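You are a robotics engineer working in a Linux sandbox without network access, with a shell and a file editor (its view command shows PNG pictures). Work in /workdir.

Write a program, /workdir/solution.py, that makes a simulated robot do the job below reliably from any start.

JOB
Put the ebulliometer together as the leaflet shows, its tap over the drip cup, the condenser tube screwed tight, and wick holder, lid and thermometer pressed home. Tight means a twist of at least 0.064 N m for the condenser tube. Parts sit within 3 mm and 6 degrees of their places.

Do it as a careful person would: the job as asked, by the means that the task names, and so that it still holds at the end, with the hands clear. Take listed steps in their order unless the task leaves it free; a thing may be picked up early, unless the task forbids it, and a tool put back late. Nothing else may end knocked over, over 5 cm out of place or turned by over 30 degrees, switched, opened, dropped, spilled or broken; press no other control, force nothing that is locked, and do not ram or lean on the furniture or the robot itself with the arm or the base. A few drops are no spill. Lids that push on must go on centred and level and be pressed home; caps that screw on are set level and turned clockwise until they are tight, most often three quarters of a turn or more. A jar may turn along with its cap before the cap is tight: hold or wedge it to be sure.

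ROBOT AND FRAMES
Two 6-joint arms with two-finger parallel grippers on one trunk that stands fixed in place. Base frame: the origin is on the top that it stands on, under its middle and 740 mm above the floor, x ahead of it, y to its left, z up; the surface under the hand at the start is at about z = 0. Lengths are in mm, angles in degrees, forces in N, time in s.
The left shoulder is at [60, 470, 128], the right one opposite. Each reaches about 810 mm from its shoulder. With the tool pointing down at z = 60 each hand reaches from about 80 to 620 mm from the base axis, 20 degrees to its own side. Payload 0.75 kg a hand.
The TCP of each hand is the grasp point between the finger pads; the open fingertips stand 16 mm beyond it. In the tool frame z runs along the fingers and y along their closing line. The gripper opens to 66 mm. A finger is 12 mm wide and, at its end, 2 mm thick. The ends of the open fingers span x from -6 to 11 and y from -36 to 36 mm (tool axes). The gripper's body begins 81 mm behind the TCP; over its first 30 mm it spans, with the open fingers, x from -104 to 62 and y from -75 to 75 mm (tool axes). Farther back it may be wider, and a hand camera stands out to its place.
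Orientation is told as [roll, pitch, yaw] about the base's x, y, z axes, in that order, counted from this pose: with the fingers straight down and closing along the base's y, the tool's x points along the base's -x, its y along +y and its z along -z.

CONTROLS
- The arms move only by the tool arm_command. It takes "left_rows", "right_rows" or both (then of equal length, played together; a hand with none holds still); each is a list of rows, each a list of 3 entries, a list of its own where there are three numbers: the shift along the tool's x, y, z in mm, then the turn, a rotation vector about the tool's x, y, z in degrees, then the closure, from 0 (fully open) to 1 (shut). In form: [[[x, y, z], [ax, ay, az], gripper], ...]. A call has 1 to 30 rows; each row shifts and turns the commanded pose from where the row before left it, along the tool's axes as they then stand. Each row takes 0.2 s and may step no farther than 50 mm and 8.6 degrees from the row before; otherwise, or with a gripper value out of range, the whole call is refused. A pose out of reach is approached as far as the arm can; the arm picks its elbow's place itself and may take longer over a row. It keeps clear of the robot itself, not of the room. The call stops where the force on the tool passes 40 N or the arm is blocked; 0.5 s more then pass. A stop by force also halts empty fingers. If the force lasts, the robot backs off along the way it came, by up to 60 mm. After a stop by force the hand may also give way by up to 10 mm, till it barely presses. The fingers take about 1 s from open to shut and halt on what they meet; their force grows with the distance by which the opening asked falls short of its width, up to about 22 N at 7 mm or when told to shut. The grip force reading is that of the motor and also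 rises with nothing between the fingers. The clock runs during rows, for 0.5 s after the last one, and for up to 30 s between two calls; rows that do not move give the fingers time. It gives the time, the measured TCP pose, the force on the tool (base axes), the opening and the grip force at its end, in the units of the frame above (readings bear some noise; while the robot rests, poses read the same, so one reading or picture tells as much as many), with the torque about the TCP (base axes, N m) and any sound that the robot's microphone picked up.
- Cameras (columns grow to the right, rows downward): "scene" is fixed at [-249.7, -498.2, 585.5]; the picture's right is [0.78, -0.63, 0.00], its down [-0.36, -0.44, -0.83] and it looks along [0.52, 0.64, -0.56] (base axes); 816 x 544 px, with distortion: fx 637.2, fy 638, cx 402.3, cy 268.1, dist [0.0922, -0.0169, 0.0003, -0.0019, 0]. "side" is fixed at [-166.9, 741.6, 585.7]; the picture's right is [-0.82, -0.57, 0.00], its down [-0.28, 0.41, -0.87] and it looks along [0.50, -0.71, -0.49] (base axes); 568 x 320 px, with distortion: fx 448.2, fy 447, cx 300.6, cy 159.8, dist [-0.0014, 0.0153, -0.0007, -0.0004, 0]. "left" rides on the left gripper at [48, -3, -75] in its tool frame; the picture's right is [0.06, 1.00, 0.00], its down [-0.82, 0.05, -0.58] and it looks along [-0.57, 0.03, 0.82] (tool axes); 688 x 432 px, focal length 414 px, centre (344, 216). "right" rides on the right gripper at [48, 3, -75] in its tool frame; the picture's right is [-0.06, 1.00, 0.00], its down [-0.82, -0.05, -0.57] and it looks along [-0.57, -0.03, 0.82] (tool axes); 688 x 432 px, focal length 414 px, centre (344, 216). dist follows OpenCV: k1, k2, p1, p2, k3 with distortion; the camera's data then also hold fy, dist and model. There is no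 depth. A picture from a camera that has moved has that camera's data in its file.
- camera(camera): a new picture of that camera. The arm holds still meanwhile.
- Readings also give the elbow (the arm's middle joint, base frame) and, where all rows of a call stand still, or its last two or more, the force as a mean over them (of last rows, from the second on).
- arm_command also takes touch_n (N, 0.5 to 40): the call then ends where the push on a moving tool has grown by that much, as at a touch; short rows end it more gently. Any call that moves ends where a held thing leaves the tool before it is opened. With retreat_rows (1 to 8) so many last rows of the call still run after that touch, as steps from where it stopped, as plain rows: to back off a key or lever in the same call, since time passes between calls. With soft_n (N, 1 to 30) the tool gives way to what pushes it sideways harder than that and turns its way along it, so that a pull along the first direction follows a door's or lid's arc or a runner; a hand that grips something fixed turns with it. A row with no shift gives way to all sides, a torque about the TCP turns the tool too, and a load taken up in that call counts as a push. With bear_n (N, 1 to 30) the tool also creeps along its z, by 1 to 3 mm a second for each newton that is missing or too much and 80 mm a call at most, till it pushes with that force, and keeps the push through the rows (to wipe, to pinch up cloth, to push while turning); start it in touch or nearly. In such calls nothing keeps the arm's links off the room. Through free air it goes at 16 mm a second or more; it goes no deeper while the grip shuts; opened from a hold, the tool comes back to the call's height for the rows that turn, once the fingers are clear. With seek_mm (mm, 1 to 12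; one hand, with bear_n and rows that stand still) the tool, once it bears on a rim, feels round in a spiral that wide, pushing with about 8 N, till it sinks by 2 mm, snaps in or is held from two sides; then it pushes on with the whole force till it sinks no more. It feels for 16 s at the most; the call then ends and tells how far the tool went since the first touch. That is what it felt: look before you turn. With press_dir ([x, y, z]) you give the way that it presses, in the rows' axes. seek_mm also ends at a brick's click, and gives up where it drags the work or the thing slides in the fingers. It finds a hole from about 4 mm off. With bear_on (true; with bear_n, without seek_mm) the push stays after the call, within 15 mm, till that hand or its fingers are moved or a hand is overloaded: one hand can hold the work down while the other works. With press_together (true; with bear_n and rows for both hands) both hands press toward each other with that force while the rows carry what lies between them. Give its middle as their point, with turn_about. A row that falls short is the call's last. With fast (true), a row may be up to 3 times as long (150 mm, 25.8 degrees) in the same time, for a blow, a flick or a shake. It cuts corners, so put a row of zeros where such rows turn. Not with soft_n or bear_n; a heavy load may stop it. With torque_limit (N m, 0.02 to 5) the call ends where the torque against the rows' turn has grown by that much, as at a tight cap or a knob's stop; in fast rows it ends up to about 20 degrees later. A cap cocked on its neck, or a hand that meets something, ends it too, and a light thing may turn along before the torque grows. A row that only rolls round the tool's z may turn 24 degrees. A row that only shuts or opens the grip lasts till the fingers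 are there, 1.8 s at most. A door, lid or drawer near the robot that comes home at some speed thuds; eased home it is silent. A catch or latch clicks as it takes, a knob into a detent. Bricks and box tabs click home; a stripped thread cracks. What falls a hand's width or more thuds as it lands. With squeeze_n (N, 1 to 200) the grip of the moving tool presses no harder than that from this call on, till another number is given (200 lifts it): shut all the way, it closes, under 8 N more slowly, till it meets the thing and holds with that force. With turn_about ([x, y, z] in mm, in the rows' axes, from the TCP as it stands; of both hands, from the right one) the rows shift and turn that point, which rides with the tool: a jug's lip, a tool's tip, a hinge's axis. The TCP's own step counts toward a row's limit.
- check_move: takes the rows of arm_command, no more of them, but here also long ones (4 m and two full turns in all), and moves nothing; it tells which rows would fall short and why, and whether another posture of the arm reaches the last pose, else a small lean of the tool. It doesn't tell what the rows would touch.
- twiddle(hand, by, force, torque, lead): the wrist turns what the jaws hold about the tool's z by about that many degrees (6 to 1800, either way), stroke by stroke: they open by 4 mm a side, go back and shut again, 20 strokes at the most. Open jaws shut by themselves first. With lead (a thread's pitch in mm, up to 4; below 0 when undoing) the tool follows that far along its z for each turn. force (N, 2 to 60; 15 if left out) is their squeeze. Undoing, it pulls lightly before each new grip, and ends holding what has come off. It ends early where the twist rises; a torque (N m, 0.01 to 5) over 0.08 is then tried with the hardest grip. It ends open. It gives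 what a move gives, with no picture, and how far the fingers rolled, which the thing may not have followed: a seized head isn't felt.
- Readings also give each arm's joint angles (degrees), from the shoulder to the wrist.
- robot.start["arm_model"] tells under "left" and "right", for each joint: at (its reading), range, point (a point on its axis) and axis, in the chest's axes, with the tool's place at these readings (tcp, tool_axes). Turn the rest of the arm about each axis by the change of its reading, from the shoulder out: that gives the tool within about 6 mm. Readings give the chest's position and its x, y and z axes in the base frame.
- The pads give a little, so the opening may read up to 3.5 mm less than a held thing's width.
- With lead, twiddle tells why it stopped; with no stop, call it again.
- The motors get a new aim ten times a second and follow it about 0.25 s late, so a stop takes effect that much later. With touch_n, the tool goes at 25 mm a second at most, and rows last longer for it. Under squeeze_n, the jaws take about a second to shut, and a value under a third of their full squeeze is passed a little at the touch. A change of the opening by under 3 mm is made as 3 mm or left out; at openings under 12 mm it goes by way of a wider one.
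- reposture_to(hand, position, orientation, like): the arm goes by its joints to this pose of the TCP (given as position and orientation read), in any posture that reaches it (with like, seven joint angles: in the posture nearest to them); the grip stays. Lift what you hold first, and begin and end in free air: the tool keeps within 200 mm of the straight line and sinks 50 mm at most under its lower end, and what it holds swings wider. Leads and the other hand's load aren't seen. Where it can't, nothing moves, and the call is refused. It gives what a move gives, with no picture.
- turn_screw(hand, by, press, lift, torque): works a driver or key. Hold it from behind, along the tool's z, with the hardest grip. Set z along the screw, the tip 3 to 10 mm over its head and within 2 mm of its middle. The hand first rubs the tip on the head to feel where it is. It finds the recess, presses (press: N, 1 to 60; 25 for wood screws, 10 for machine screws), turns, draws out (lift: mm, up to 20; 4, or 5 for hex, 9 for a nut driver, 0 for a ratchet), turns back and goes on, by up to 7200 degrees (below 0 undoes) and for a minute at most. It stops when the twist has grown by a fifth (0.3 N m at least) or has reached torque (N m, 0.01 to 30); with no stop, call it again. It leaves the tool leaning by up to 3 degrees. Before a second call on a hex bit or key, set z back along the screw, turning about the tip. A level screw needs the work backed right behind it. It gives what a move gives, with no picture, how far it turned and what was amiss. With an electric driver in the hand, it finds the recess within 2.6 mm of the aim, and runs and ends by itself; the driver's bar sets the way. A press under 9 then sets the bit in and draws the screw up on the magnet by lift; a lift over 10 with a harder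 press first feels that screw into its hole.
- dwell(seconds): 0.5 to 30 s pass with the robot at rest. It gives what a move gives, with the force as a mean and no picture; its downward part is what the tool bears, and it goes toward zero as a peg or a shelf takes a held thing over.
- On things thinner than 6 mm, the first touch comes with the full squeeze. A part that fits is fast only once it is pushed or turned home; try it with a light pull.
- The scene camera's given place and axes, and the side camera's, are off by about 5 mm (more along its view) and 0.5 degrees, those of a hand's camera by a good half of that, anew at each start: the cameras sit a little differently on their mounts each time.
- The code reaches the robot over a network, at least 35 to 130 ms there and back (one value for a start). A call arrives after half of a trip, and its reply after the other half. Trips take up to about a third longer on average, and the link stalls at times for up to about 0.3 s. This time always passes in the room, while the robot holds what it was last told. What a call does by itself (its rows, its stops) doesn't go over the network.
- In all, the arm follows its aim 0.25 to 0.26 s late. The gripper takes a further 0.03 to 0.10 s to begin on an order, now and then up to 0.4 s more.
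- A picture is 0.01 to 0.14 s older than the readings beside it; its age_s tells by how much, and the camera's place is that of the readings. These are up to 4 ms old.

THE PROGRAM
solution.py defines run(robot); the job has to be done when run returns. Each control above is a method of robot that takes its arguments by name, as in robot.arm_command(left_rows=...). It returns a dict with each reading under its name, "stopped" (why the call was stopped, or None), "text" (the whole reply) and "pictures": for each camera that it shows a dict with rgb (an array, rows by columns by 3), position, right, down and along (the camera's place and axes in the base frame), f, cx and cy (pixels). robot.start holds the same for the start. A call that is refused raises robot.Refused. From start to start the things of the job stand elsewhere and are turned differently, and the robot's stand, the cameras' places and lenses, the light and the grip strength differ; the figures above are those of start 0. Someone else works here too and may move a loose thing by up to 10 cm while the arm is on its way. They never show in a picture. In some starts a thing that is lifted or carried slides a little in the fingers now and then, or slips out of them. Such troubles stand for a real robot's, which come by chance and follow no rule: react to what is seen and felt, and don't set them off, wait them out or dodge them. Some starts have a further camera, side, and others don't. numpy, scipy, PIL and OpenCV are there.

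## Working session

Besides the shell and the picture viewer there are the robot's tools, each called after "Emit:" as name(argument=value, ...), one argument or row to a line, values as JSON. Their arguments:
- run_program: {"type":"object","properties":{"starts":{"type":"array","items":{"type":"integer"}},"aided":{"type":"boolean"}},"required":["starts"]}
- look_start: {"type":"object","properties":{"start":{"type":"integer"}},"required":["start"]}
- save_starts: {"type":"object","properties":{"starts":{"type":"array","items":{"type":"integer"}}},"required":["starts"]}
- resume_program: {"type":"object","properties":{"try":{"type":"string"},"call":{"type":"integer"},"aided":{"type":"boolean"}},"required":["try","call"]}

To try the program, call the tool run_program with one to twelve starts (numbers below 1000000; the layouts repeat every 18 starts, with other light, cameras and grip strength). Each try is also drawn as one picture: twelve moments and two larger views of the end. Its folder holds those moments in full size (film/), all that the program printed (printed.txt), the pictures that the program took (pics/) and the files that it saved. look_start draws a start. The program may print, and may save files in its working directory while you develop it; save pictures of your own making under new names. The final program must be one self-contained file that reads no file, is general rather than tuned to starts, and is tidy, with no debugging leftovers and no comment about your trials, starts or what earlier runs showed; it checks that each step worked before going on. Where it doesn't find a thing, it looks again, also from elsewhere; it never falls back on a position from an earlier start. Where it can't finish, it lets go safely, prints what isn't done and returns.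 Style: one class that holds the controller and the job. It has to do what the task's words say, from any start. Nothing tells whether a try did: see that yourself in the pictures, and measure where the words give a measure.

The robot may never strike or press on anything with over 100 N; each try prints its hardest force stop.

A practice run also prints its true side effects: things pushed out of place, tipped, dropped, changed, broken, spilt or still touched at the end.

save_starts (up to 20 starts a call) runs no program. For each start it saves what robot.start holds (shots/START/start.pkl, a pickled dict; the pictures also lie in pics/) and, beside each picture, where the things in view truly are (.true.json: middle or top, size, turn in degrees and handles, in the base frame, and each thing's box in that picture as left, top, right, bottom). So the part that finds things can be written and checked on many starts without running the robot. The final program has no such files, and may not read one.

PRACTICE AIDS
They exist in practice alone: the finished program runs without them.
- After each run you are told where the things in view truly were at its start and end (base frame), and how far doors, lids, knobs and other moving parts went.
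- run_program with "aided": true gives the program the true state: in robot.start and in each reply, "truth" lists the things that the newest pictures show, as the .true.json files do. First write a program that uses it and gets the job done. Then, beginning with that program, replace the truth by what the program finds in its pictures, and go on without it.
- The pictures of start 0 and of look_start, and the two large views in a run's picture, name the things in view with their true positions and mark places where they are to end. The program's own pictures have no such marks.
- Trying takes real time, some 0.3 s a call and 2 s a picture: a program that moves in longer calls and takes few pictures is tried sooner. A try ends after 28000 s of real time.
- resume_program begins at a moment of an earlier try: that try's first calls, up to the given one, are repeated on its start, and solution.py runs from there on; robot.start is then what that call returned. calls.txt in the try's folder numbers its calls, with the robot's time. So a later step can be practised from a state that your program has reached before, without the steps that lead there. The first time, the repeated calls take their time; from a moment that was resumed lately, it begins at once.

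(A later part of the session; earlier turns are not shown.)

```bash
cd /workdir; cat src/b_shapes.py; cat src/c_pictures.py
```

```text
# ---------------------------------------------------------------- shapes
# An edge is a row of samples (point, direction, radius). With a radius, the point lies on the axis
# of a cylinder and the sample stands for one side of its outline.

def ring(radius, z, at=(0, 0), gap=0.0):
    count = int(12 + 1.3 * radius)
    angle = gap - np.pi / 2 + (np.arange(count) + 0.5) / count * 2 * (np.pi - gap)
    cos, sin, zero = np.cos(angle), np.sin(angle), np.zeros(count)
    return np.c_[at[0] + radius * cos, at[1] + radius * sin, z + zero, -sin, cos, zero, zero]


def line(start, end, radius=0.0, step=4.0):
    start, end = np.array(start, float), np.array(end, float)
    count = int(norm(end - start) / step) + 2
    points = start + (np.arange(count)[:, None] + 0.5) / count * (end - start)
    return np.c_[points, np.tile([*unit(end - start), radius], (count, 1))]


def rod(start, end, radius):
    return np.vstack([line(start, end, radius), line(start, end, -radius)])


def wall(radius, bottom, top, at=(0, 0)):
    return rod([*at, bottom], [*at, top], radius)


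def outline(corners, radius=0.0, step=6.0):
    return np.vstack([line(a, b, radius, step) for a, b in zip(corners, [*corners[1:], corners[0]])])


def rectangle(half_x, low_y, high_y, z):
    return [(-half_x, low_y, z), (half_x, low_y, z), (half_x, high_y, z), (-half_x, high_y, z)]


def pipe(outer, bottom, top, inner=-1.0, at=(0, 0), gap=0.0):
    """An upright solid of revolution; gap is the half angle of a slot that faces -y."""
    return (*at, inner, outer, bottom, top, gap)


def block(low, high, *cuts):
    """A box as planes (normal, offset), less what further planes cut off."""
    return np.vstack([np.c_[np.eye(3), high], -np.c_[np.eye(3), low], *cuts])


def shape(edges, pipes=(), blocks=(), round_=True):
    samples = np.vstack(edges)
    ends = [samples[:, :3]] + [[(x, y, z0), (x, y, z1)] for x, y, _, _, z0, z1, _ in pipes]
    points = np.vstack(ends)
    centre = (points.min(0) + points.max(0)) / 2
    balls = [(x, y, z, outer) for x, y, _, outer, bottom, top, _ in pipes
             for z in np.linspace(bottom, top, int((top - bottom) / max(outer, 8)) + 2)]
    return SimpleNamespace(edges=edges, samples=samples, pipes=pipes, blocks=blocks, balls=np.array(balls), round=round_,
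                           centre=centre, radius=norm(points - centre, axis=1).max() + 5, height=points[:, 2].max())


def finger_shape(gap):
    edges = [((8.15, 0, 15.8), (-1.6, 0, 15.8)), ((-1.6, 0, 15.8), (-22.7, 5.8, -42)),
             ((8.15, 1.9, 15.8), (14.6, 15.8, -16))]
    return shape([line(*((np.array(edge) + [0, gap / 2, 0]) * [1, side, 1]), step=2)
                  for edge in edges for side in (1, -1)])


# The origin of a part is the bottom of its axis; slot, tap and the foot's small ring lie toward -y.
SLOT = radians(17.7)
SMALL_RING, BRASS_PORT, STEEL_PORT = (0, -62), (-13, 0), (19, 0)
SHAPES = {
    "foot": shape(
        [outline(rectangle(58.4, -88.4, 48.4, 9.2), 6.4), ring(23.55, 26.1), ring(20.75, 23.4), ring(24.65, 14.8),
         ring(20.6, 23, SMALL_RING), ring(16.9, 20.2, SMALL_RING), ring(20.2, 14.7, SMALL_RING),
         outline(rectangle(6, -33.8, -24.8, 25.6), step=4)],
        [pipe(24.6, 14, 21, 20.8), pipe(23.5, 21, 23.4, 20.8), pipe(23.5, 23.4, 26, 22.1),
         pipe(20.2, 14, 20.2, 17, SMALL_RING), pipe(20.6, 20.2, 23, 19.3, SMALL_RING)],
        [block((-63, -93, 0), (63, 53, 13)), block((-6, -33.8, 13), (6, -24.8, 25.6))], False),
    "rack": shape(
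        [outline(rectangle(95, -25, 25, 34)), outline(rectangle(95.3, -25.3, 25.3, 4.5))]
        + [line((x, y, 4), (x, y, 34)) for x in (-95, 95) for y in (-25, 25)],
        blocks=[block((-95, -25, 0), (95, 25, 34))], round_=False),
    "leaflet": shape(
        [outline([(-210, -95.5, 0), (210, -95.5, 0), (210, 57.5, 263), (-210, 57.5, 263)], step=12)],
        blocks=[block((-210, -95, 0), (210, 96, 265), (0, -0.866, 0.5, 82))], round_=False),
    "lamp": shape(
        [ring(19, 17.1), ring(16, 21.9), ring(9.3, 21.7), ring(9.6, 33.8), ring(6.45, 33.9), ring(5.6, 32),
         ring(18.7, 0), wall(18.9, 2, 17), wall(9.35, 22, 34)],
        [pipe(18.7, 0, 17), pipe(16, 17, 21.7), pipe(9.3, 21.7, 32, 5.6), pipe(9.3, 32, 33.8, 6.5)]),
    "cup": shape(
        [ring(16.45, 37.9), ring(14.4, 38), ring(14.4, 0), wall(16, 8, 38)],
        [pipe(14.4, 0, 4), pipe(16, 4, 37.9, 14.4)]),
    "wick": shape(
        [ring(9.3, 20.4), ring(9.1, 11.1), ring(2.9, 27.9), ring(4.5, 0), wall(9.1, 11.4, 20), wall(2.9, 21, 28),
         wall(4.5, 1, 11)],
        [pipe(4.5, 0, 11.1), pipe(9.1, 11.1, 20.4), pipe(2.9, 20.4, 27.9)]),
    "chimney": shape(
        [ring(radius, z, gap=SLOT) for radius in (28.7, 26) for z in (0, 74.5)] + [wall(28.55, 0, 74.5)]
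        + [line(foot, foot + 74.5 * Z) for radius in (28.7, 26) for side in (1, -1)
           for foot in [radius * np.array([side * np.sin(SLOT), -np.cos(SLOT), 0])]],
        [pipe(28.55, 0, 74.5, 26, gap=SLOT)], round_=False),
    "boiler": shape(
        [ring(29.3, 69.5), ring(27.5, 72.9), ring(29.15, 17), ring(21, 0), wall(29.1, 17, 69.3), wall(25, 5, 15),
         ring(9.5, 86.7, BRASS_PORT), ring(6.6, 86.9, BRASS_PORT), ring(9.4, 72.7, BRASS_PORT),
         ring(8.25, 92.7, STEEL_PORT), ring(5.6, 92.9, STEEL_PORT), ring(8.05, 72.7, STEEL_PORT),
         wall(9.35, 73, 87, BRASS_PORT), wall(8.05, 73, 93, STEEL_PORT),
         rod((0, -30, 11.4), (0, -54, 11.4), 4.5), rod((-10, -58.2, 28), (10, -58.2, 28), 2.5)],
        [pipe(21, 0, 4), pipe(25, 4, 17), pipe(29.1, 17, 69.5), pipe(27.5, 69.5, 72.7),
         pipe(9.35, 72.7, 86.7, 6.6, BRASS_PORT), pipe(8.05, 72.7, 92.7, 5.6, STEEL_PORT)],
        [block((-3, -62, 8), (3, -25, 14)), block((-12, -60, 26), (12, -56.5, 30))], False),
    "tube": shape(
        [ring(11.25, 26.4), ring(11, 12.6), ring(4.85, 102.5), ring(5, 0), wall(11.3, 12.6, 26), wall(4.8, 27, 102),
         wall(5, 1, 12)],
        [pipe(5, 0, 12.6), pipe(11, 12.6, 26.4), pipe(4.8, 26.4, 102.5)]),
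    "jacket": shape(
        [ring(18, 62.2), ring(14.7, 62.2), ring(17.95, 0), wall(17.85, 0, 62)],
        [pipe(17.85, 0, 3, 5.5), pipe(17.85, 3, 62.2, 14.7)]),
    "lid": shape(
        [ring(21.5, 12.9), ring(5.65, 13), ring(21.3, 0), wall(21.4, 0, 12.9)],
        [pipe(21.3, 0, 12.9, 5.7)]),
    "thermometer": shape(
        [ring(7.7, 32.6), ring(7.4, 18.4), ring(3.6, 177), wall(7.5, 18.4, 32.6), wall(3.8, 33, 176), wall(3.5, 2, 18)],
        [pipe(3.5, 0, 18.4), pipe(7.4, 18.4, 32.6), pipe(3.7, 32.6, 177)]),
}


def edge_points(samples, eye):
    """Where the edge samples lie for an eye at this place."""
    points, directions, radius = samples[:, :3], samples[:, 3:6], samples[:, 6:]
    toward = eye - points
    toward -= (toward * directions).sum(1, keepdims=True) * directions
    ratio = np.minimum(abs(radius) / np.maximum(norm(toward, axis=1, keepdims=True), 1e-9), 1)
    toward = unit(toward)
    return points + radius * np.sqrt(1 - ratio ** 2) * np.cross(directions, toward) + abs(radius) * ratio * toward


def hidden_by_shape(form, points, eye, skin=0.25):
    """Which points the solids of a shape hide from the eye."""
    sight = eye - points + 1e-9
    hidden = np.zeros(len(points), bool)
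    for x, y, inner, outer, bottom, top, gap in form.pipes:
        start, way = points[:, :2] - (x, y), sight[:, :2]
        a, b = (way * way).sum(1), (start * way).sum(1)
        root = np.sqrt(np.maximum(b * b - a * ((start * start).sum(1) - (outer - skin) ** 2), 0))
        faces = (np.array([[bottom + skin], [top - skin]]) - points[:, 2]) / sight[:, 2]
        enter = np.maximum((-b - root) / a, faces.min(0)).clip(0)
        leave = np.minimum((-b + root) / a, faces.max(0)).clip(None, 1)
        for along in (enter, leave):
            u, v = (start + along[:, None] * way).T
            hidden |= (leave > enter) & (np.hypot(u, v) > inner + skin) & (np.arctan2(abs(u), -v) >= 1.03 * gap)
    for planes in form.blocks:
        rate = sight @ planes[:, :3].T
        along = (planes[:, 3] - skin - points @ planes[:, :3].T) / rate
        hidden |= np.where(rate > 0, along, 1).min(1) > np.where(rate < 0, along, 0).max(1)
    return hidden


def hidden_by_balls(balls, points, eye):
    """Which balls (columns) hide which points (rows) from the eye."""
    sight, centres = points - eye, balls[:, :3] - eye
    squares = (sight * sight).sum(1, keepdims=True)
    products = sight @ centres.T
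    along = (products / squares).clip(0, 1)
    return (centres * centres).sum(1) - 2 * along * products + along * along * squares < balls[:, 3] ** 2


def distance_to_shape(form, points):
    distance = np.full(points.shape[:-1], np.inf)
    for x, y, _, outer, bottom, top, _ in form.pipes:
        aside = np.hypot(points[..., 0] - x, points[..., 1] - y) - outer
        above = np.maximum(points[..., 2] - top, bottom - points[..., 2])
        distance = np.minimum(distance, np.hypot(aside.clip(0), above.clip(0)) + np.maximum(aside, above).clip(None, 0))
    for planes in form.blocks:
        distance = np.minimum(distance, (points @ planes[:, :3].T - planes[:, 3]).max(-1))
    return distance


# ---------------------------------------------------------------- pictures

DIRECTIONS = 12
OPPONENT = np.array([[1 / 3, 1 / 3, 1 / 3], [1.5, -1.5, 0], [0.5, 0.5, -1]], np.float32)
FINGER_HULL = np.array([(8.15, 0, 15.8), (-1.6, 0, 15.8), (8.15, 2, 15.8), (-33, 8.5, -70), (15, 17, -17),
                        (19, 45, -45), (-20, 90, -75)])


def make_view(picture, hand, joints, gaps):
    """A picture with its edge pixels and, for each edge direction, the distance to the next one."""
    rgb = picture["rgb"].astype(np.float32)
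    smooth = cv2.GaussianBlur(rgb, (0, 0), 0.7)
    shades = np.log(cv2.GaussianBlur(rgb, (0, 0), 1.0) + 24) @ OPPONENT.T
    dx, dy = cv2.Sobel(shades, -1, 1, 0, scale=1 / 8), cv2.Sobel(shades, -1, 0, 1, scale=1 / 8)
    xx, xy, yy = (dx * dx).sum(2), (dx * dy).sum(2), (dy * dy).sum(2)
    normal, strength = np.arctan2(2 * xy, xx - yy) / 2, np.sqrt((xx + yy + np.hypot(xx - yy, 2 * xy)) / 2)
    strength *= 100 / max(0.01, 3 * np.median(strength))
    edges = cv2.Canny((strength * np.cos(normal)).astype(np.int16), (strength * np.sin(normal)).astype(np.int16),
                      100, 160, L2gradient=True) > 0
    rows, columns = np.nonzero(edges)
    normal = normal[edges]
    distance = np.ones((DIRECTIONS,) + edges.shape, np.uint8)
    for index, layer in enumerate(distance):
        alike = np.cos(2 * (normal - index * np.pi / DIRECTIONS)) > np.cos(radians(40))
        layer[rows[alike], columns[alike]] = 0
        layer[:] = (4 * cv2.distanceTransform(layer, cv2.DIST_L2, 3)).clip(0, 255)
    return SimpleNamespace(
        hand=hand, joints=joints, gaps=gaps, colour=smooth @ OPPONENT.T, distance=distance,
        edge_pixels=np.c_[columns, rows], edge_normals=normal, free=np.pad(np.ones(np.subtract(edges.shape, 8), bool), 4),
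        focal=picture["f"], centre=np.array([picture["cx"], picture["cy"]]) - 0.5)


def project(view, points):
    return points[..., :2] / np.maximum(points[..., 2:], 1e-3) * view.focal + view.centre


def pixel_index(view, pixels):
    height, width = view.free.shape
    return (pixels[..., 1] + 0.5).clip(0, height - 1).astype(int), (pixels[..., 0] + 0.5).clip(0, width - 1).astype(int)


def mask_fingers(view, mount):
    mask = np.zeros(view.free.shape, np.uint8)
    for side in (1, -1):
        corners = (FINGER_HULL + [0, view.gaps[view.hand] / 2, 0]) * [1, side, 1]
        cv2.fillConvexPoly(mask, cv2.convexHull(project(view, placed(inv(mount), corners)).astype(np.int32)), 1)
    view.free &= cv2.dilate(mask, np.ones((15, 15))) == 0


def image_normals(points, directions):
    along = directions[..., :2] * points[..., 2:] - points[..., :2] * directions[..., 2:]
    return along[..., ::-1] * [-1, 1]


def edge_support(view, frames, points, directions, tolerance, unseen=0.3):
    """For each pose in the camera's frame, the share of the edge points that lie on like edges."""
    points, directions = placed(frames, points), turned(frames, directions)
    normals = image_normals(points, directions)
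    layer = np.rint(np.arctan2(normals[..., 1], normals[..., 0]) * DIRECTIONS / np.pi).astype(int) % DIRECTIONS
    index = pixel_index(view, project(view, points))
    support = np.exp(-0.5 * (np.arange(256) / 4 / tolerance) ** 2)[view.distance[(layer, *index)]]
    return np.where(view.free[index], support, unseen).mean(-1)


def edge_slopes(view, frame, points, directions):
    """Pixels and normals of edge points, and how they move along those with a twist of the thing."""
    seen = placed(frame, points)
    normals = unit(image_normals(seen, turned(frame, directions)))
    scaled = normals * view.focal / seen[:, 2:]
    slopes = np.c_[scaled, -(scaled * seen[:, :2]).sum(1) / seen[:, 2]] @ frame[:3, :3]
    return project(view, seen), normals, np.c_[slopes, np.cross(points, slopes)]


def edge_offsets(view, pixels, normals, tolerance):
    """How far along its normal the picture's edge lies from each pixel, and how surely."""
    reach = np.ceil(3 * tolerance) + 1
    steps = np.arange(-reach, reach + 0.1, 0.5)
    profile = 0
    for aside in (-1.2, 0, 1.2):
        grid = (pixels + aside * normals[:, ::-1] * [1, -1])[:, None] + steps[:, None] * normals[:, None]
        profile = profile + cv2.remap(view.colour, grid.astype(np.float32), None, cv2.INTER_CUBIC,
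                                      borderMode=cv2.BORDER_REPLICATE) / 3
    slope = norm(profile[:, 2:] - profile[:, :-2], axis=2)
    before, peak, after = slope[:, :-2], slope[:, 1:-1], slope[:, 2:]
    offsets = steps[2:-2] + (0.25 * (before - after) / np.minimum(before - 2 * peak + after, -1e-6)).clip(-0.5, 0.5)
    contrast = (peak / (profile[:, 2:-2, 0] + 24)) ** 2
    weights = (peak > before) & (peak >= after)
    weights = weights * contrast / (contrast + 0.03 ** 2) * np.exp(-0.5 * (offsets / tolerance) ** 2)
    total = weights.sum(1)
    return (weights * offsets).sum(1) / (total + 1e-9), total / (total + 0.15) * np.minimum(3 * weights.max(1), 1)


def search_twists(view, frame, points, directions, prior, rng):
    """The few twists of a thing that lay its edges best on the picture's, by annealed sampling."""
    chosen = rng.permutation(len(points))[:120]
    points, directions = points[chosen], directions[chosen]
    root = np.linalg.cholesky(prior + 1e-12 * np.eye(6))
    slopes = edge_slopes(view, frame, points, directions)[2] @ root
    metric = slopes.T @ slopes / len(slopes)
    sizes = np.sqrt(np.linalg.eigvalsh(metric).clip(0))
    if sizes.max() < 0.7:
        return np.zeros((1, 6))
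    count = int(np.clip(30 * np.prod(1 + sizes / 2), 120, 2400))
    trials = np.vstack([np.zeros(6), 1.3 * rng.normal(size=(count, 6))])
    for tolerance in [value for value in (6, 4, 2.7, 1.8, 1.3) if value < 2 + sizes.max()]:
        merit = edge_support(view, frame @ twist(trials @ root.T), points, directions, tolerance)
        best = trials[np.argsort(0.004 * (trials * trials).sum(1) - merit)[:count // 12 + 10]]
        jitter = np.linalg.cholesky(inv(metric / (0.35 * tolerance) ** 2 + 4 * np.eye(6)))
        trials = np.vstack([best, best.repeat(5, 0) + rng.normal(size=(5 * len(best), 6)) @ jitter.T])
    distinct = []
    for trial in best:
        if all((trial - other) @ metric @ (trial - other) > 2 for other in distinct):
            distinct.append(trial)
    return np.array(distinct[:3]) @ root.T


def fit_edges(view, frame, points, directions, prior, start):
    """Refines a twist of a thing. Gives it with its support and the picture's information on it."""
    for tolerance in (2, 1.5, 1.2, 1, 1):
        pixels, normals, slopes = edge_slopes(view, frame @ twist(start), points, directions)
        offsets, weights = edge_offsets(view, pixels, normals, tolerance)
        slopes[:, :3] = slopes[:, :3] @ twist(start)[:3, :3].T
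        weighted = slopes.T * weights * 4 / (1 + weights.sum() / 40)
        information, pull = weighted @ slopes, weighted @ (offsets + slopes @ start)
        start = prior @ solve(np.eye(6) + information @ prior, pull)
    return SimpleNamespace(twist=start, information=information, pull=pull, count=len(points),
                           support=edge_support(view, frame @ twist(start), points, directions, 1.2))


def guess_poses(view, camera, form, rest, rng, count=5000):
    """Poses on the table at which level edges of a thing, resting so, lie on the picture's edges."""
    above = placed(inv(rest), np.array([[0, 0, 1e4]]))[0]
    points, directions = edge_points(form.samples, above), form.samples[:, 3:6]
    shown = ~hidden_by_shape(form, points, above)
    points, directions = placed(rest, points[shown]), turned(rest, directions[shown])
    shown = abs(directions[:, 2]) < 0.95
    points, directions = points[shown], directions[shown]
    edges = rng.choice(np.flatnonzero(view.free[pixel_index(view, view.edge_pixels)]), count)
    samples = rng.choice(np.flatnonzero(abs(directions[:, 2]) < 0.3), count)
    ends = []
    for step in (0, 1):
        angle = view.edge_normals[edges]
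        pixels = view.edge_pixels[edges] + step * np.c_[-np.sin(angle), np.cos(angle)]
        rays = turned(camera, np.c_[(pixels - view.centre) / view.focal, np.ones(count)])
        ends.append(camera[:3, 3] + rays * (points[samples, 2:] - camera[2, 3]) / np.minimum(rays[:, 2:], -0.01))
    dx, dy, _ = (ends[1] - ends[0]).T
    yaw = np.arctan2(dy, dx) - np.arctan2(directions[samples, 1], directions[samples, 0]) + np.pi * rng.integers(2, size=count)
    poses = pose(ends[0]) @ spin(2, yaw) @ pose(-points[samples])
    poses = poses[(abs(poses[:, :2, 3] - (330, 0)) < (400, 750)).all(1)]
    if not len(poses):
        return []
    chosen = rng.permutation(len(points))[:64]
    points, directions = points[chosen], directions[chosen]
    for tolerance in (3.5, 2.5, 1.8, 1.3):
        support = edge_support(view, inv(camera) @ poses, points, directions, tolerance)
        best = np.argsort(-support)[:120]
        found, support = poses[best], support[best]
        jitter = tolerance * np.array([0.5, 0.5, 0, 0, 0, 1 / form.radius]) * rng.normal(size=(4 * len(best), 6))
        poses = np.concatenate([found, found.repeat(4, 0) @ twist(jitter)])
    guesses = []
    for value, guess in zip(support, found):
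        if all(norm(guess[:3, 3] - other[:3, 3]) > 15 for _, other in guesses):
            guesses.append((value, guess))
    return [(value, guess @ rest) for value, guess in guesses[:3]]
```

```bash
cd /workdir; cat src/d_estimate.py; cat src/e_motion.py
```

```text
# ---------------------------------------------------------------- the job

ARM_DOUBT = np.r_[7, 7, 5, radians([0.2, 0.2, 0.3, 0.7, 0.7, 0.7, 1.5, 2.5, 2.5]),
                  0.5, 0.5, 0.5, radians([0.12, 0.12, 0.12]), 3, 3, 3, radians([0.3, 0.3, 0.3])]
SLOTS = {"left": slice(0, 24), "right": slice(24, 48),
         **{name: slice(48 + 6 * index, 54 + 6 * index) for index, name in enumerate(SHAPES)}}
RACKED = ("tube", "thermometer", "wick")
RACK_DEPTH = {"tube": 22, "thermometer": 16, "wick": 23}
SEARCH_ORDER = ("foot", "rack", "leaflet", "boiler", "chimney", "cup", "jacket", "lamp", "lid", *RACKED)
GOOD_SUPPORT = 0.5
WALL = 700.0
# Where a hand stands to see the table: heading from its shoulder toward the middle, reach and
# height of the tool, its own heading from there, and its lean.
SWEEP = [(-20, 190, 300, 0, 0), (10, 190, 300, 5, 5), (38, 190, 300, 0, 0), (62, 190, 300, 0, 10),
         (85, 200, 300, 0, -5), (80, 400, 290, -60, 0), (62, 420, 280, 15, -5), (42, 400, 300, 60, -10),
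         (25, 340, 320, 40, 15)]


class Assembler:
    def __init__(self, robot):
        self.robot = robot
        self.reading = robot.start
        self.rng = np.random.default_rng(0)
        self.error = {hand: np.zeros(24) for hand in SIDE}
        self.posture = {hand: self.joints(hand) for hand in SIDE}
        self.poses = {}  # in the base frame, or in the tool frame of the hand that holds the thing
        self.holder = {}
        self.closure = {hand: 0.0 for hand in SIDE}
        self.lead = {hand: np.zeros(6) for hand in SIDE}  # how far the commanded joints are ahead of the real ones
        self.cov = np.diag(np.r_[ARM_DOUBT, ARM_DOUBT, np.zeros(6 * len(SHAPES))] ** 2)

    # ------------------------------------------------------------ what is known

    def joints(self, hand):
        axes = Rotation.from_euler("xyz", self.reading[hand + "_orientation"], degrees=True).as_matrix()
        return solve_joints(hand, pose(self.reading[hand + "_position"], axes) @ DOWN)

    def gap(self, hand):
        return self.reading[hand + "_finger_gap"]

    def frames(self, hand, joints=None):
        return true_frames(hand, self.joints(hand) if joints is None else joints, self.error[hand])

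    def tool(self, hand):
        return self.frames(hand)[2]

    def where(self, name, joints=None):
        hand = self.holder.get(name)
        if hand is None:
            return self.poses[name]
        return self.frames(hand, joints and joints[hand])[2] @ self.poses[name]

    def assume(self, name, frame, doubt, on=None):
        """Starts the estimate of a thing anew; it shares the uncertainty of the thing it is on."""
        self.poses[name] = frame
        self.holder.pop(name, None)
        slopes = np.zeros((6, len(self.cov)))
        if on:
            slopes[:, SLOTS[on]] = adjoint(inv(frame) @ self.poses[on])
        self.rebase(name, slopes, doubt)

    def rebase(self, name, slopes, doubt):
        slot = SLOTS[name]
        self.cov[slot] = slopes @ self.cov
        self.cov[:, slot] = self.cov @ slopes.T
        self.cov[slot, slot] += doubt

    def drift(self, joints):
        """The part of an arm's error that belongs to its posture fades as the arm moves."""
        for hand in SIDE:
            keep = np.exp(-norm(joints[hand] - self.posture[hand]) / 0.8)
            index = SLOTS[hand].start + np.arange(12, 18)
            self.error[hand][12:18] *= keep
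            self.cov[index] *= keep
            self.cov[:, index] *= keep
            self.cov[index, index] += (1 - keep ** 2) * ARM_DOUBT[12:18] ** 2
        self.posture = joints

    def absorb(self, slopes, fit, floor):
        gain = self.cov @ slopes.T @ inv(np.eye(6) + fit.information @ (slopes @ self.cov @ slopes.T + floor))
        self.cov = self.cov - gain @ fit.information @ slopes @ self.cov
        self.cov = (self.cov + self.cov.T) / 2
        step = gain @ fit.pull
        self.error = {hand: error + step[SLOTS[hand]] for hand, error in self.error.items()}
        self.poses = {name: frame @ twist(step[SLOTS[name]]) for name, frame in self.poses.items()}

    def belief(self):
        return self.cov.copy(), {hand: error.copy() for hand, error in self.error.items()}, dict(self.poses), self.posture

    def restore(self, belief):
        self.cov, self.error, self.poses, self.posture = belief
        self.cov, self.error, self.poses, self.posture = self.belief()

    # ------------------------------------------------------------ seeing

    def add_view(self, picture, hand):
        view = make_view(picture, hand, {side: self.joints(side) for side in SIDE}, {side: self.gap(side) for side in SIDE})
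        if view.gaps[hand] > OPEN - 2:
            self.observe_fingers(view)
        mask_fingers(view, MOUNT[hand] @ twist(self.error[hand][18:]))
        return view

    def observe_fingers(self, view):
        """The open fingers show how the camera sits on the hand."""
        frame = inv(MOUNT[view.hand] @ twist(self.error[view.hand][18:]))
        samples = finger_shape(view.gaps[view.hand]).samples
        samples = samples[view.free[pixel_index(view, project(view, placed(frame, samples[:, :3])))]]
        slopes = np.zeros((6, len(self.cov)))
        slopes[:, SLOTS[view.hand]][:, 18:] = -adjoint(inv(frame))
        floor = spread(0.7, tilt=0.4)
        fit = self.best_fit(view, frame, lambda _: (samples[:, :3], samples[:, 3:6]), slopes @ self.cov @ slopes.T + floor)
        if fit and fit.support > GOOD_SUPPORT:
            self.absorb(slopes, fit, floor)

    def visible_edges(self, view, name, frame):
        """Points and directions of the edges that show when a thing has this pose before the camera."""
        form, other = SHAPES[name], OTHER[view.hand]
        eye = inv(frame)[:3, 3]
        points = edge_points(form.samples, eye)
        seen = placed(frame, points)
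        index = np.flatnonzero((seen[:, 2] > 25) & view.free[pixel_index(view, project(view, seen))])
        if len(index):
            index = index[~hidden_by_shape(form, points[index], eye)]
            camera = self.frames(view.hand, view.joints[view.hand])[3]
            world = placed(camera, seen)
            balls = np.vstack([FIXED_BALLS, arm_balls(self.frames(other, view.joints[other]), view.gaps[other])])
            index = index[~hidden_by_balls(balls, world[index], camera[:3, 3]).any(1)]
            for blocker in self.poses.keys() - {name}:
                local, solid = inv(self.where(blocker, view.joints)), SHAPES[blocker]
                targets, source = placed(local, world[index]), (local @ camera)[:3, 3]
                if hidden_by_balls(np.array([[*solid.centre, solid.radius]]), targets, source).any():
                    index = index[~hidden_by_shape(solid, targets, source)]
        return points[index], form.samples[index, 3:6]

    def best_fit(self, view, frame, edges_at, prior):
        points, directions = edges_at(frame)
        if len(points) < 14:
            return None
        fits = []
        starts = search_twists(view, frame, points, directions, prior, self.rng)
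        if starts.any():
            points, directions = edges_at(frame @ twist(starts[0]))
        if len(points) < 14:
            return None
        for start in starts:
            fit = fit_edges(view, frame, points, directions, prior, start)
            fit.merit = fit.support - 0.004 * fit.twist @ solve(prior + 1e-12 * np.eye(6), fit.twist)
            fits.append(fit)
        return max(fits, key=lambda fit: fit.merit)

    def observe(self, view, name):
        """Fits a thing to a picture and, if it fits, corrects all that is known. Gives the fit, or
        None where too little of the thing shows."""
        self.drift(view.joints)
        frame = inv(self.frames(view.hand, view.joints[view.hand])[3]) @ self.where(name, view.joints)
        centre = placed(frame, SHAPES[name].centre[None])[0]
        if norm(centre) > 900 or (abs(centre[:2]) > (0.85, 0.55) * centre[2:] + 1.3 * SHAPES[name].radius).any():
            return None
        slopes = np.zeros((6, len(self.cov)))
        slopes[:, SLOTS[name]] = np.eye(6)
        slopes[:, SLOTS[view.hand]] = -adjoint(inv(frame)) @ error_slopes(
            view.hand, view.joints[view.hand], self.error[view.hand])[1]
        hand = self.holder.get(name)
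        if hand:
            slopes[:, SLOTS[hand]] += adjoint(inv(self.poses[name])) @ error_slopes(hand, view.joints[hand], self.error[hand])[0]
        sight = np.r_[centre @ frame[:3, :3], 0, 0, 0]
        floor = spread(0.1 + 0.0005 * norm(centre), tilt=0.25) * (25 if name == "leaflet" else 1) + np.outer(sight, sight) * 0.006 ** 2
        fit = self.best_fit(view, frame, lambda at: self.visible_edges(view, name, at), slopes @ self.cov @ slopes.T + floor)
        if fit and fit.support > GOOD_SUPPORT:
            self.absorb(slopes, fit, floor)
        return fit

    def observe_all(self, view):
        names = sorted(self.poses, key=lambda name: np.trace(self.cov[SLOTS[name], SLOTS[name]]))
        return {name: self.observe(view, name) for name in names}

    def evidence(self, name, views):
        """How well the pictures bear out the assumed pose of a thing; they refine it on the way."""
        total = 0.0
        for view in views:
            fit = self.observe(view, name)
            if fit:
                total += (fit.support - GOOD_SUPPORT) * min(1.0, 2.5 * fit.count / len(SHAPES[name].samples))
            if total < -0.2:
                break
        return total

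    def best_yaw(self, view, name, frame):
        camera = self.frames(view.hand, view.joints[view.hand])[3]
        options = frame @ spin(2, radians(np.arange(0, 360, 8)))
        support = []
        for option in inv(camera) @ options:
            points, directions = self.visible_edges(view, name, option)
            support.append(edge_support(view, option, points, directions, 1.8) if len(points) else 0)
        return options[np.argmax(support)]

    def choose(self, name, trials, doubt, on=None):
        """Tries poses of a thing, each on its list of pictures, and keeps the one that is borne out best."""
        before, best, most = self.belief(), None, 0.15
        for frame, views in trials:
            self.assume(name, frame, doubt, on)
            total = self.evidence(name, views)
            if total > most:
                best, most = self.belief(), total
            self.restore(before)
            if most > 0.8:
                break
        if best:
            self.restore(best)
        return best is not None

    def find(self, name, views):
        """Looks for a thing anywhere on the table."""
        self.poses.pop(name, None)
        if name in RACKED and "rack" in self.poses:
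            holes = [self.poses["rack"] @ shift(x, 0, RACK_DEPTH[name]) for x in (-65, 0, 65)]
            return self.choose(name, [(hole, views) for hole in holes if not self.taken(hole)],
                               spread(0.5, 0.4, 0.4, 0), "rack")
        guesses = [(support, frame, view) for view in views for support, frame in guess_poses(
            view, self.frames(view.hand, view.joints[view.hand])[3], SHAPES[name], np.eye(4), self.rng)
            if not self.taken(frame)]
        guesses.sort(key=lambda guess: -guess[0])
        trials = ((self.best_yaw(view, name, frame) if name in ("foot", "chimney", "boiler") else frame,
                   [view] + [other for other in views if other is not view]) for _, frame, view in guesses[:8])
        return self.choose(name, trials, spread(15, 0.05, 0.05, 0 if SHAPES[name].round else 6))

    def taken(self, frame):
        """Whether a known thing stands at this place."""
        return any(distance_to_shape(SHAPES[name], placed(inv(self.where(name)), frame[None, :3, 3] + 14 * Z))[0] < 0
                   for name in self.poses)

    # ------------------------------------------------------------ moving

    def joints_for(self, hand, tool):
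        return true_joints(hand, tool, self.error[hand])

    def load_balls(self, hand):
        """Balls round what a hand holds, in its tool frame."""
        return np.vstack([np.zeros((0, 4))] + [moved_balls(self.poses[name], SHAPES[name].balls)
                                               for name, holder in self.holder.items() if holder == hand])

    def clearance(self, hand, joints, gap=None, load=None, ignore=(), other_joints=None):
        """The least room round an arm and its load, for each row of joints."""
        frames, other = self.frames(hand, joints), OTHER[hand]
        balls = np.concatenate([arm_balls(frames, self.gap(hand) if gap is None else gap),
                                moved_balls(frames[2], self.load_balls(hand) if load is None else load)], -2)
        centres = balls[..., :3]
        room = np.minimum(centres[..., 2], WALL - centres[..., 0])
        for name in self.poses:
            if name not in ignore and self.holder.get(name) != hand:
                local, form = placed(inv(self.where(name)), centres), SHAPES[name]
                near = norm(local - form.centre, axis=-1) < form.radius + 110
                room[near] = np.minimum(room[near], distance_to_shape(form, local[near]))
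        obstacles = np.vstack([FIXED_BALLS, arm_balls(self.frames(other, other_joints), self.gap(other)) + [0, 0, 0, 15]])
        squares = (centres * centres).sum(-1)[..., None] - 2 * centres @ obstacles[:, :3].T + (obstacles[:, :3] ** 2).sum(1)
        room = np.minimum(room, (np.sqrt(squares.clip(0)) - obstacles[:, 3]).min(-1))
        return (room - balls[..., 3]).min(-1)

    def play(self, hand, path, rest=0, **options):
        """Sends the steps between the rows of joints, then some rows of rest. Tells why it stopped."""
        tools = link_frames(hand, np.vstack([path] + [path[-1]] * rest))[2]
        rows = [[step[:3].tolist(), np.degrees(step[3:]).tolist(), self.closure[hand]]
                for step in untwist(inv(tools[:-1]) @ tools[1:])]
        before = self.joints(hand)
        for index in range(0, len(rows), 30):
            self.reading = self.robot.arm_command(**{hand + "_rows": rows[index:index + 30]}, **options)
            if self.reading["stopped"]:
                break
        self.lead[hand] = self.lead[hand] + path[-1] - path[0] - (self.joints(hand) - before)
        return self.reading["stopped"]

    def move(self, hand, change, pace=40.0, rest=1, **options):
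        """Changes the joints through free air, along a straight line between them."""
        before = self.joints(hand)
        tools = link_frames(hand, before + np.linspace(0, 1, 21)[:, None] * change)[2]
        steps = untwist(inv(tools[:-1]) @ tools[1:])
        count = int(20 * max(norm(steps[:, :3], axis=1).max() / pace, norm(steps[:, 3:], axis=1).max() / radians(8))) + 1
        shares = np.linspace(0, 1, count + 1) if count < 3 else np.r_[0, np.linspace(0.4, count - 0.4, count + 1) / count, 1]
        stopped = self.play(hand, before + shares[:, None] * change, rest, **options)
        moved = self.joints(hand) - before
        self.lead[hand] = np.where(abs(moved) > radians(0.15), np.sign(moved) * JOINT_PLAY,
                                   self.lead[hand].clip(-JOINT_PLAY, JOINT_PLAY))
        return stopped

    def step_to(self, hand, goal, **options):
        """One move toward the joints of the goal, with the play of each joint taken up."""
        change = goal - self.joints(hand)
        taken_up = (np.sign(change) * JOINT_PLAY - self.lead[hand]) * (abs(change) / radians(0.1)).clip(0, 1) ** 2
        return self.move(hand, change + taken_up, **options)

    def settle(self, hand, tool, point=np.zeros(3), across=0.5, up=1.5, tries=6):
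        """Brings a point of the tool to where it lies at this pose of the tool, and tells if it got there."""
        for _ in range(tries + 1):
            miss = (placed(self.tool(hand), point[None]) - placed(tool, point[None]))[0]
            if norm(miss[:2]) < across and abs(miss[2]) < up and norm(untwist(inv(tool) @ self.tool(hand))[3:]) < radians(0.6):
                return True
            goal = self.joints_for(hand, tool)
            if _ == tries or np.isnan(goal).any() or self.step_to(hand, goal, pace=15):
                return False

    def glide(self, hand, tool, pace=15.0):
        """Moves the tool along a straight line."""
        start = self.tool(hand)
        change = untwist(inv(start) @ tool)
        count = int(max(norm(change[:3]) / pace, norm(change[3:]) / radians(5))) + 1
        path = self.joints_for(hand, start @ twist(np.linspace(0, 1, count + 1)[:, None] * change))
        if np.isnan(path).any():
            raise RuntimeError("the way leads out of reach")
        heading = np.sign(path[1] - path[0]) * JOINT_PLAY
        path[1:] += (heading - self.lead[hand]) * (abs(path[-1] - path[0]) / radians(0.3)).clip(0, 1)
        stopped = self.play(hand, path, rest=1)
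        moved = self.joints(hand) - path[0]
        self.lead[hand] = np.where(abs(moved) > radians(0.15), np.sign(moved) * JOINT_PLAY,
                                   self.lead[hand].clip(-JOINT_PLAY, JOINT_PLAY))
        return stopped

    def route(self, hand, goal):
        """Joint waypoints that lead to the goal with room to spare, or None."""
        nodes = [self.joints(hand), goal]
        shares = np.linspace(0, 1, 17)[:, None]
        if self.clearance(hand, nodes[0] + shares * (goal - nodes[0])).min() > 40:
            return [goal]
        for end in nodes[:2]:
            tool = self.frames(hand, end)[2]
            inward = unit((SHOULDER[hand] - tool[:3, 3]) * [1, 1, 0])
            options = [self.joints_for(hand, pose(up * Z + back * inward) @ tool)
                       for up, back in ((50, 0), (20, 70), (110, 40), (170, 130))]
            nodes += [option for option in options if joint_margin(option) > 0] + [np.r_[end[0], PARKED[1:5], end[5]]]
        nodes = np.array(nodes)
        first, second = np.triu_indices(len(nodes), 1)
        paths = nodes[first, None] + shares * (nodes[second] - nodes[first])[:, None]
        room = self.clearance(hand, paths)
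        lengths = norm(np.diff(self.frames(hand, paths)[2][..., :3, 3], axis=1), axis=2).sum(1)
        costs = np.full((len(nodes),) * 2, np.inf)
        costs[first, second] = costs[second, first] = np.where(
            room.min(1) > min(8, room[0, 0] - 2, room[0, -1] - 2),
            120 + lengths * (1 + (((45 - room).clip(0) / 12) ** 4).mean(1)), np.inf)
        previous = shortest_path(costs, indices=1, return_predecessors=True)[1]
        waypoints, index = [], previous[0]
        while index >= 0:
            waypoints.append(nodes[index])
            index = previous[index]
        return waypoints or None

    def travel(self, hand, goal):
        waypoints = self.route(hand, goal)
        if waypoints is None:
            raise RuntimeError(f"the {hand} arm finds no free way")
        for waypoint in waypoints:
            stopped = self.move(hand, waypoint - self.joints(hand), pace=30 if hand in self.holder.values() else 45,
                                rest=int(waypoint is waypoints[-1]))
            if stopped:
                raise RuntimeError(f"the {hand} arm was stopped: {stopped}")

    def set_gap(self, hand, gap, **options):
        self.closure[hand] = float(np.clip(1 - gap / OPEN, 0, 1))
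        self.play(hand, self.joints(hand)[None], rest=2, **options)

    def park(self, hand):
        if abs(self.joints(hand) - PARKED).max() > 0.1:
            self.travel(hand, PARKED)

    # ------------------------------------------------------------ looking

    def shoot(self, hand):
        return self.add_view(self.robot.camera(camera=hand)["pictures"][hand], hand)

    def sweep(self):
        """Pictures of the whole table from both hands, taken from above all that stands on it."""
        views = []
        for hand, side in SIDE.items():
            self.park(OTHER[hand])
            for heading, reach, height, twirl, lean in SWEEP:
                tool = (pose(SHOULDER[hand] * [1, 1, 0]) @ spin(2, side * radians(heading)) @ shift(reach, 0, height)
                        @ pointing(side * radians(twirl), radians(lean)))
                goal = self.joints_for(hand, tool)
                if self.clearance(hand, goal[None])[0] > 30:
                    self.travel(hand, goal)
                    views.append(self.shoot(hand))
        return views

    def survey(self):
        """Finds all things and calibrates both arms on them."""
        for hand in SIDE:
            self.move(hand, (PARKED - self.joints(hand)) * [0, 1, 1, 1, 1, 0], rest=0)
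        views = self.sweep()
        for name in SEARCH_ORDER:
            self.find(name, views)
        self.cov = np.diag(np.r_[ARM_DOUBT, ARM_DOUBT, np.zeros(6 * len(SHAPES))] ** 2)
        for name, frame in self.poses.items():
            if name in RACKED:
                self.assume(name, frame, spread(0.5, 0.4, 0.4, 0), "rack" if "rack" in self.poses else None)
            else:
                self.assume(name, frame, spread(5, 0.05, 0.05, 0 if SHAPES[name].round else 2))
        for view in views:
            self.observe_all(view)
        return views
```

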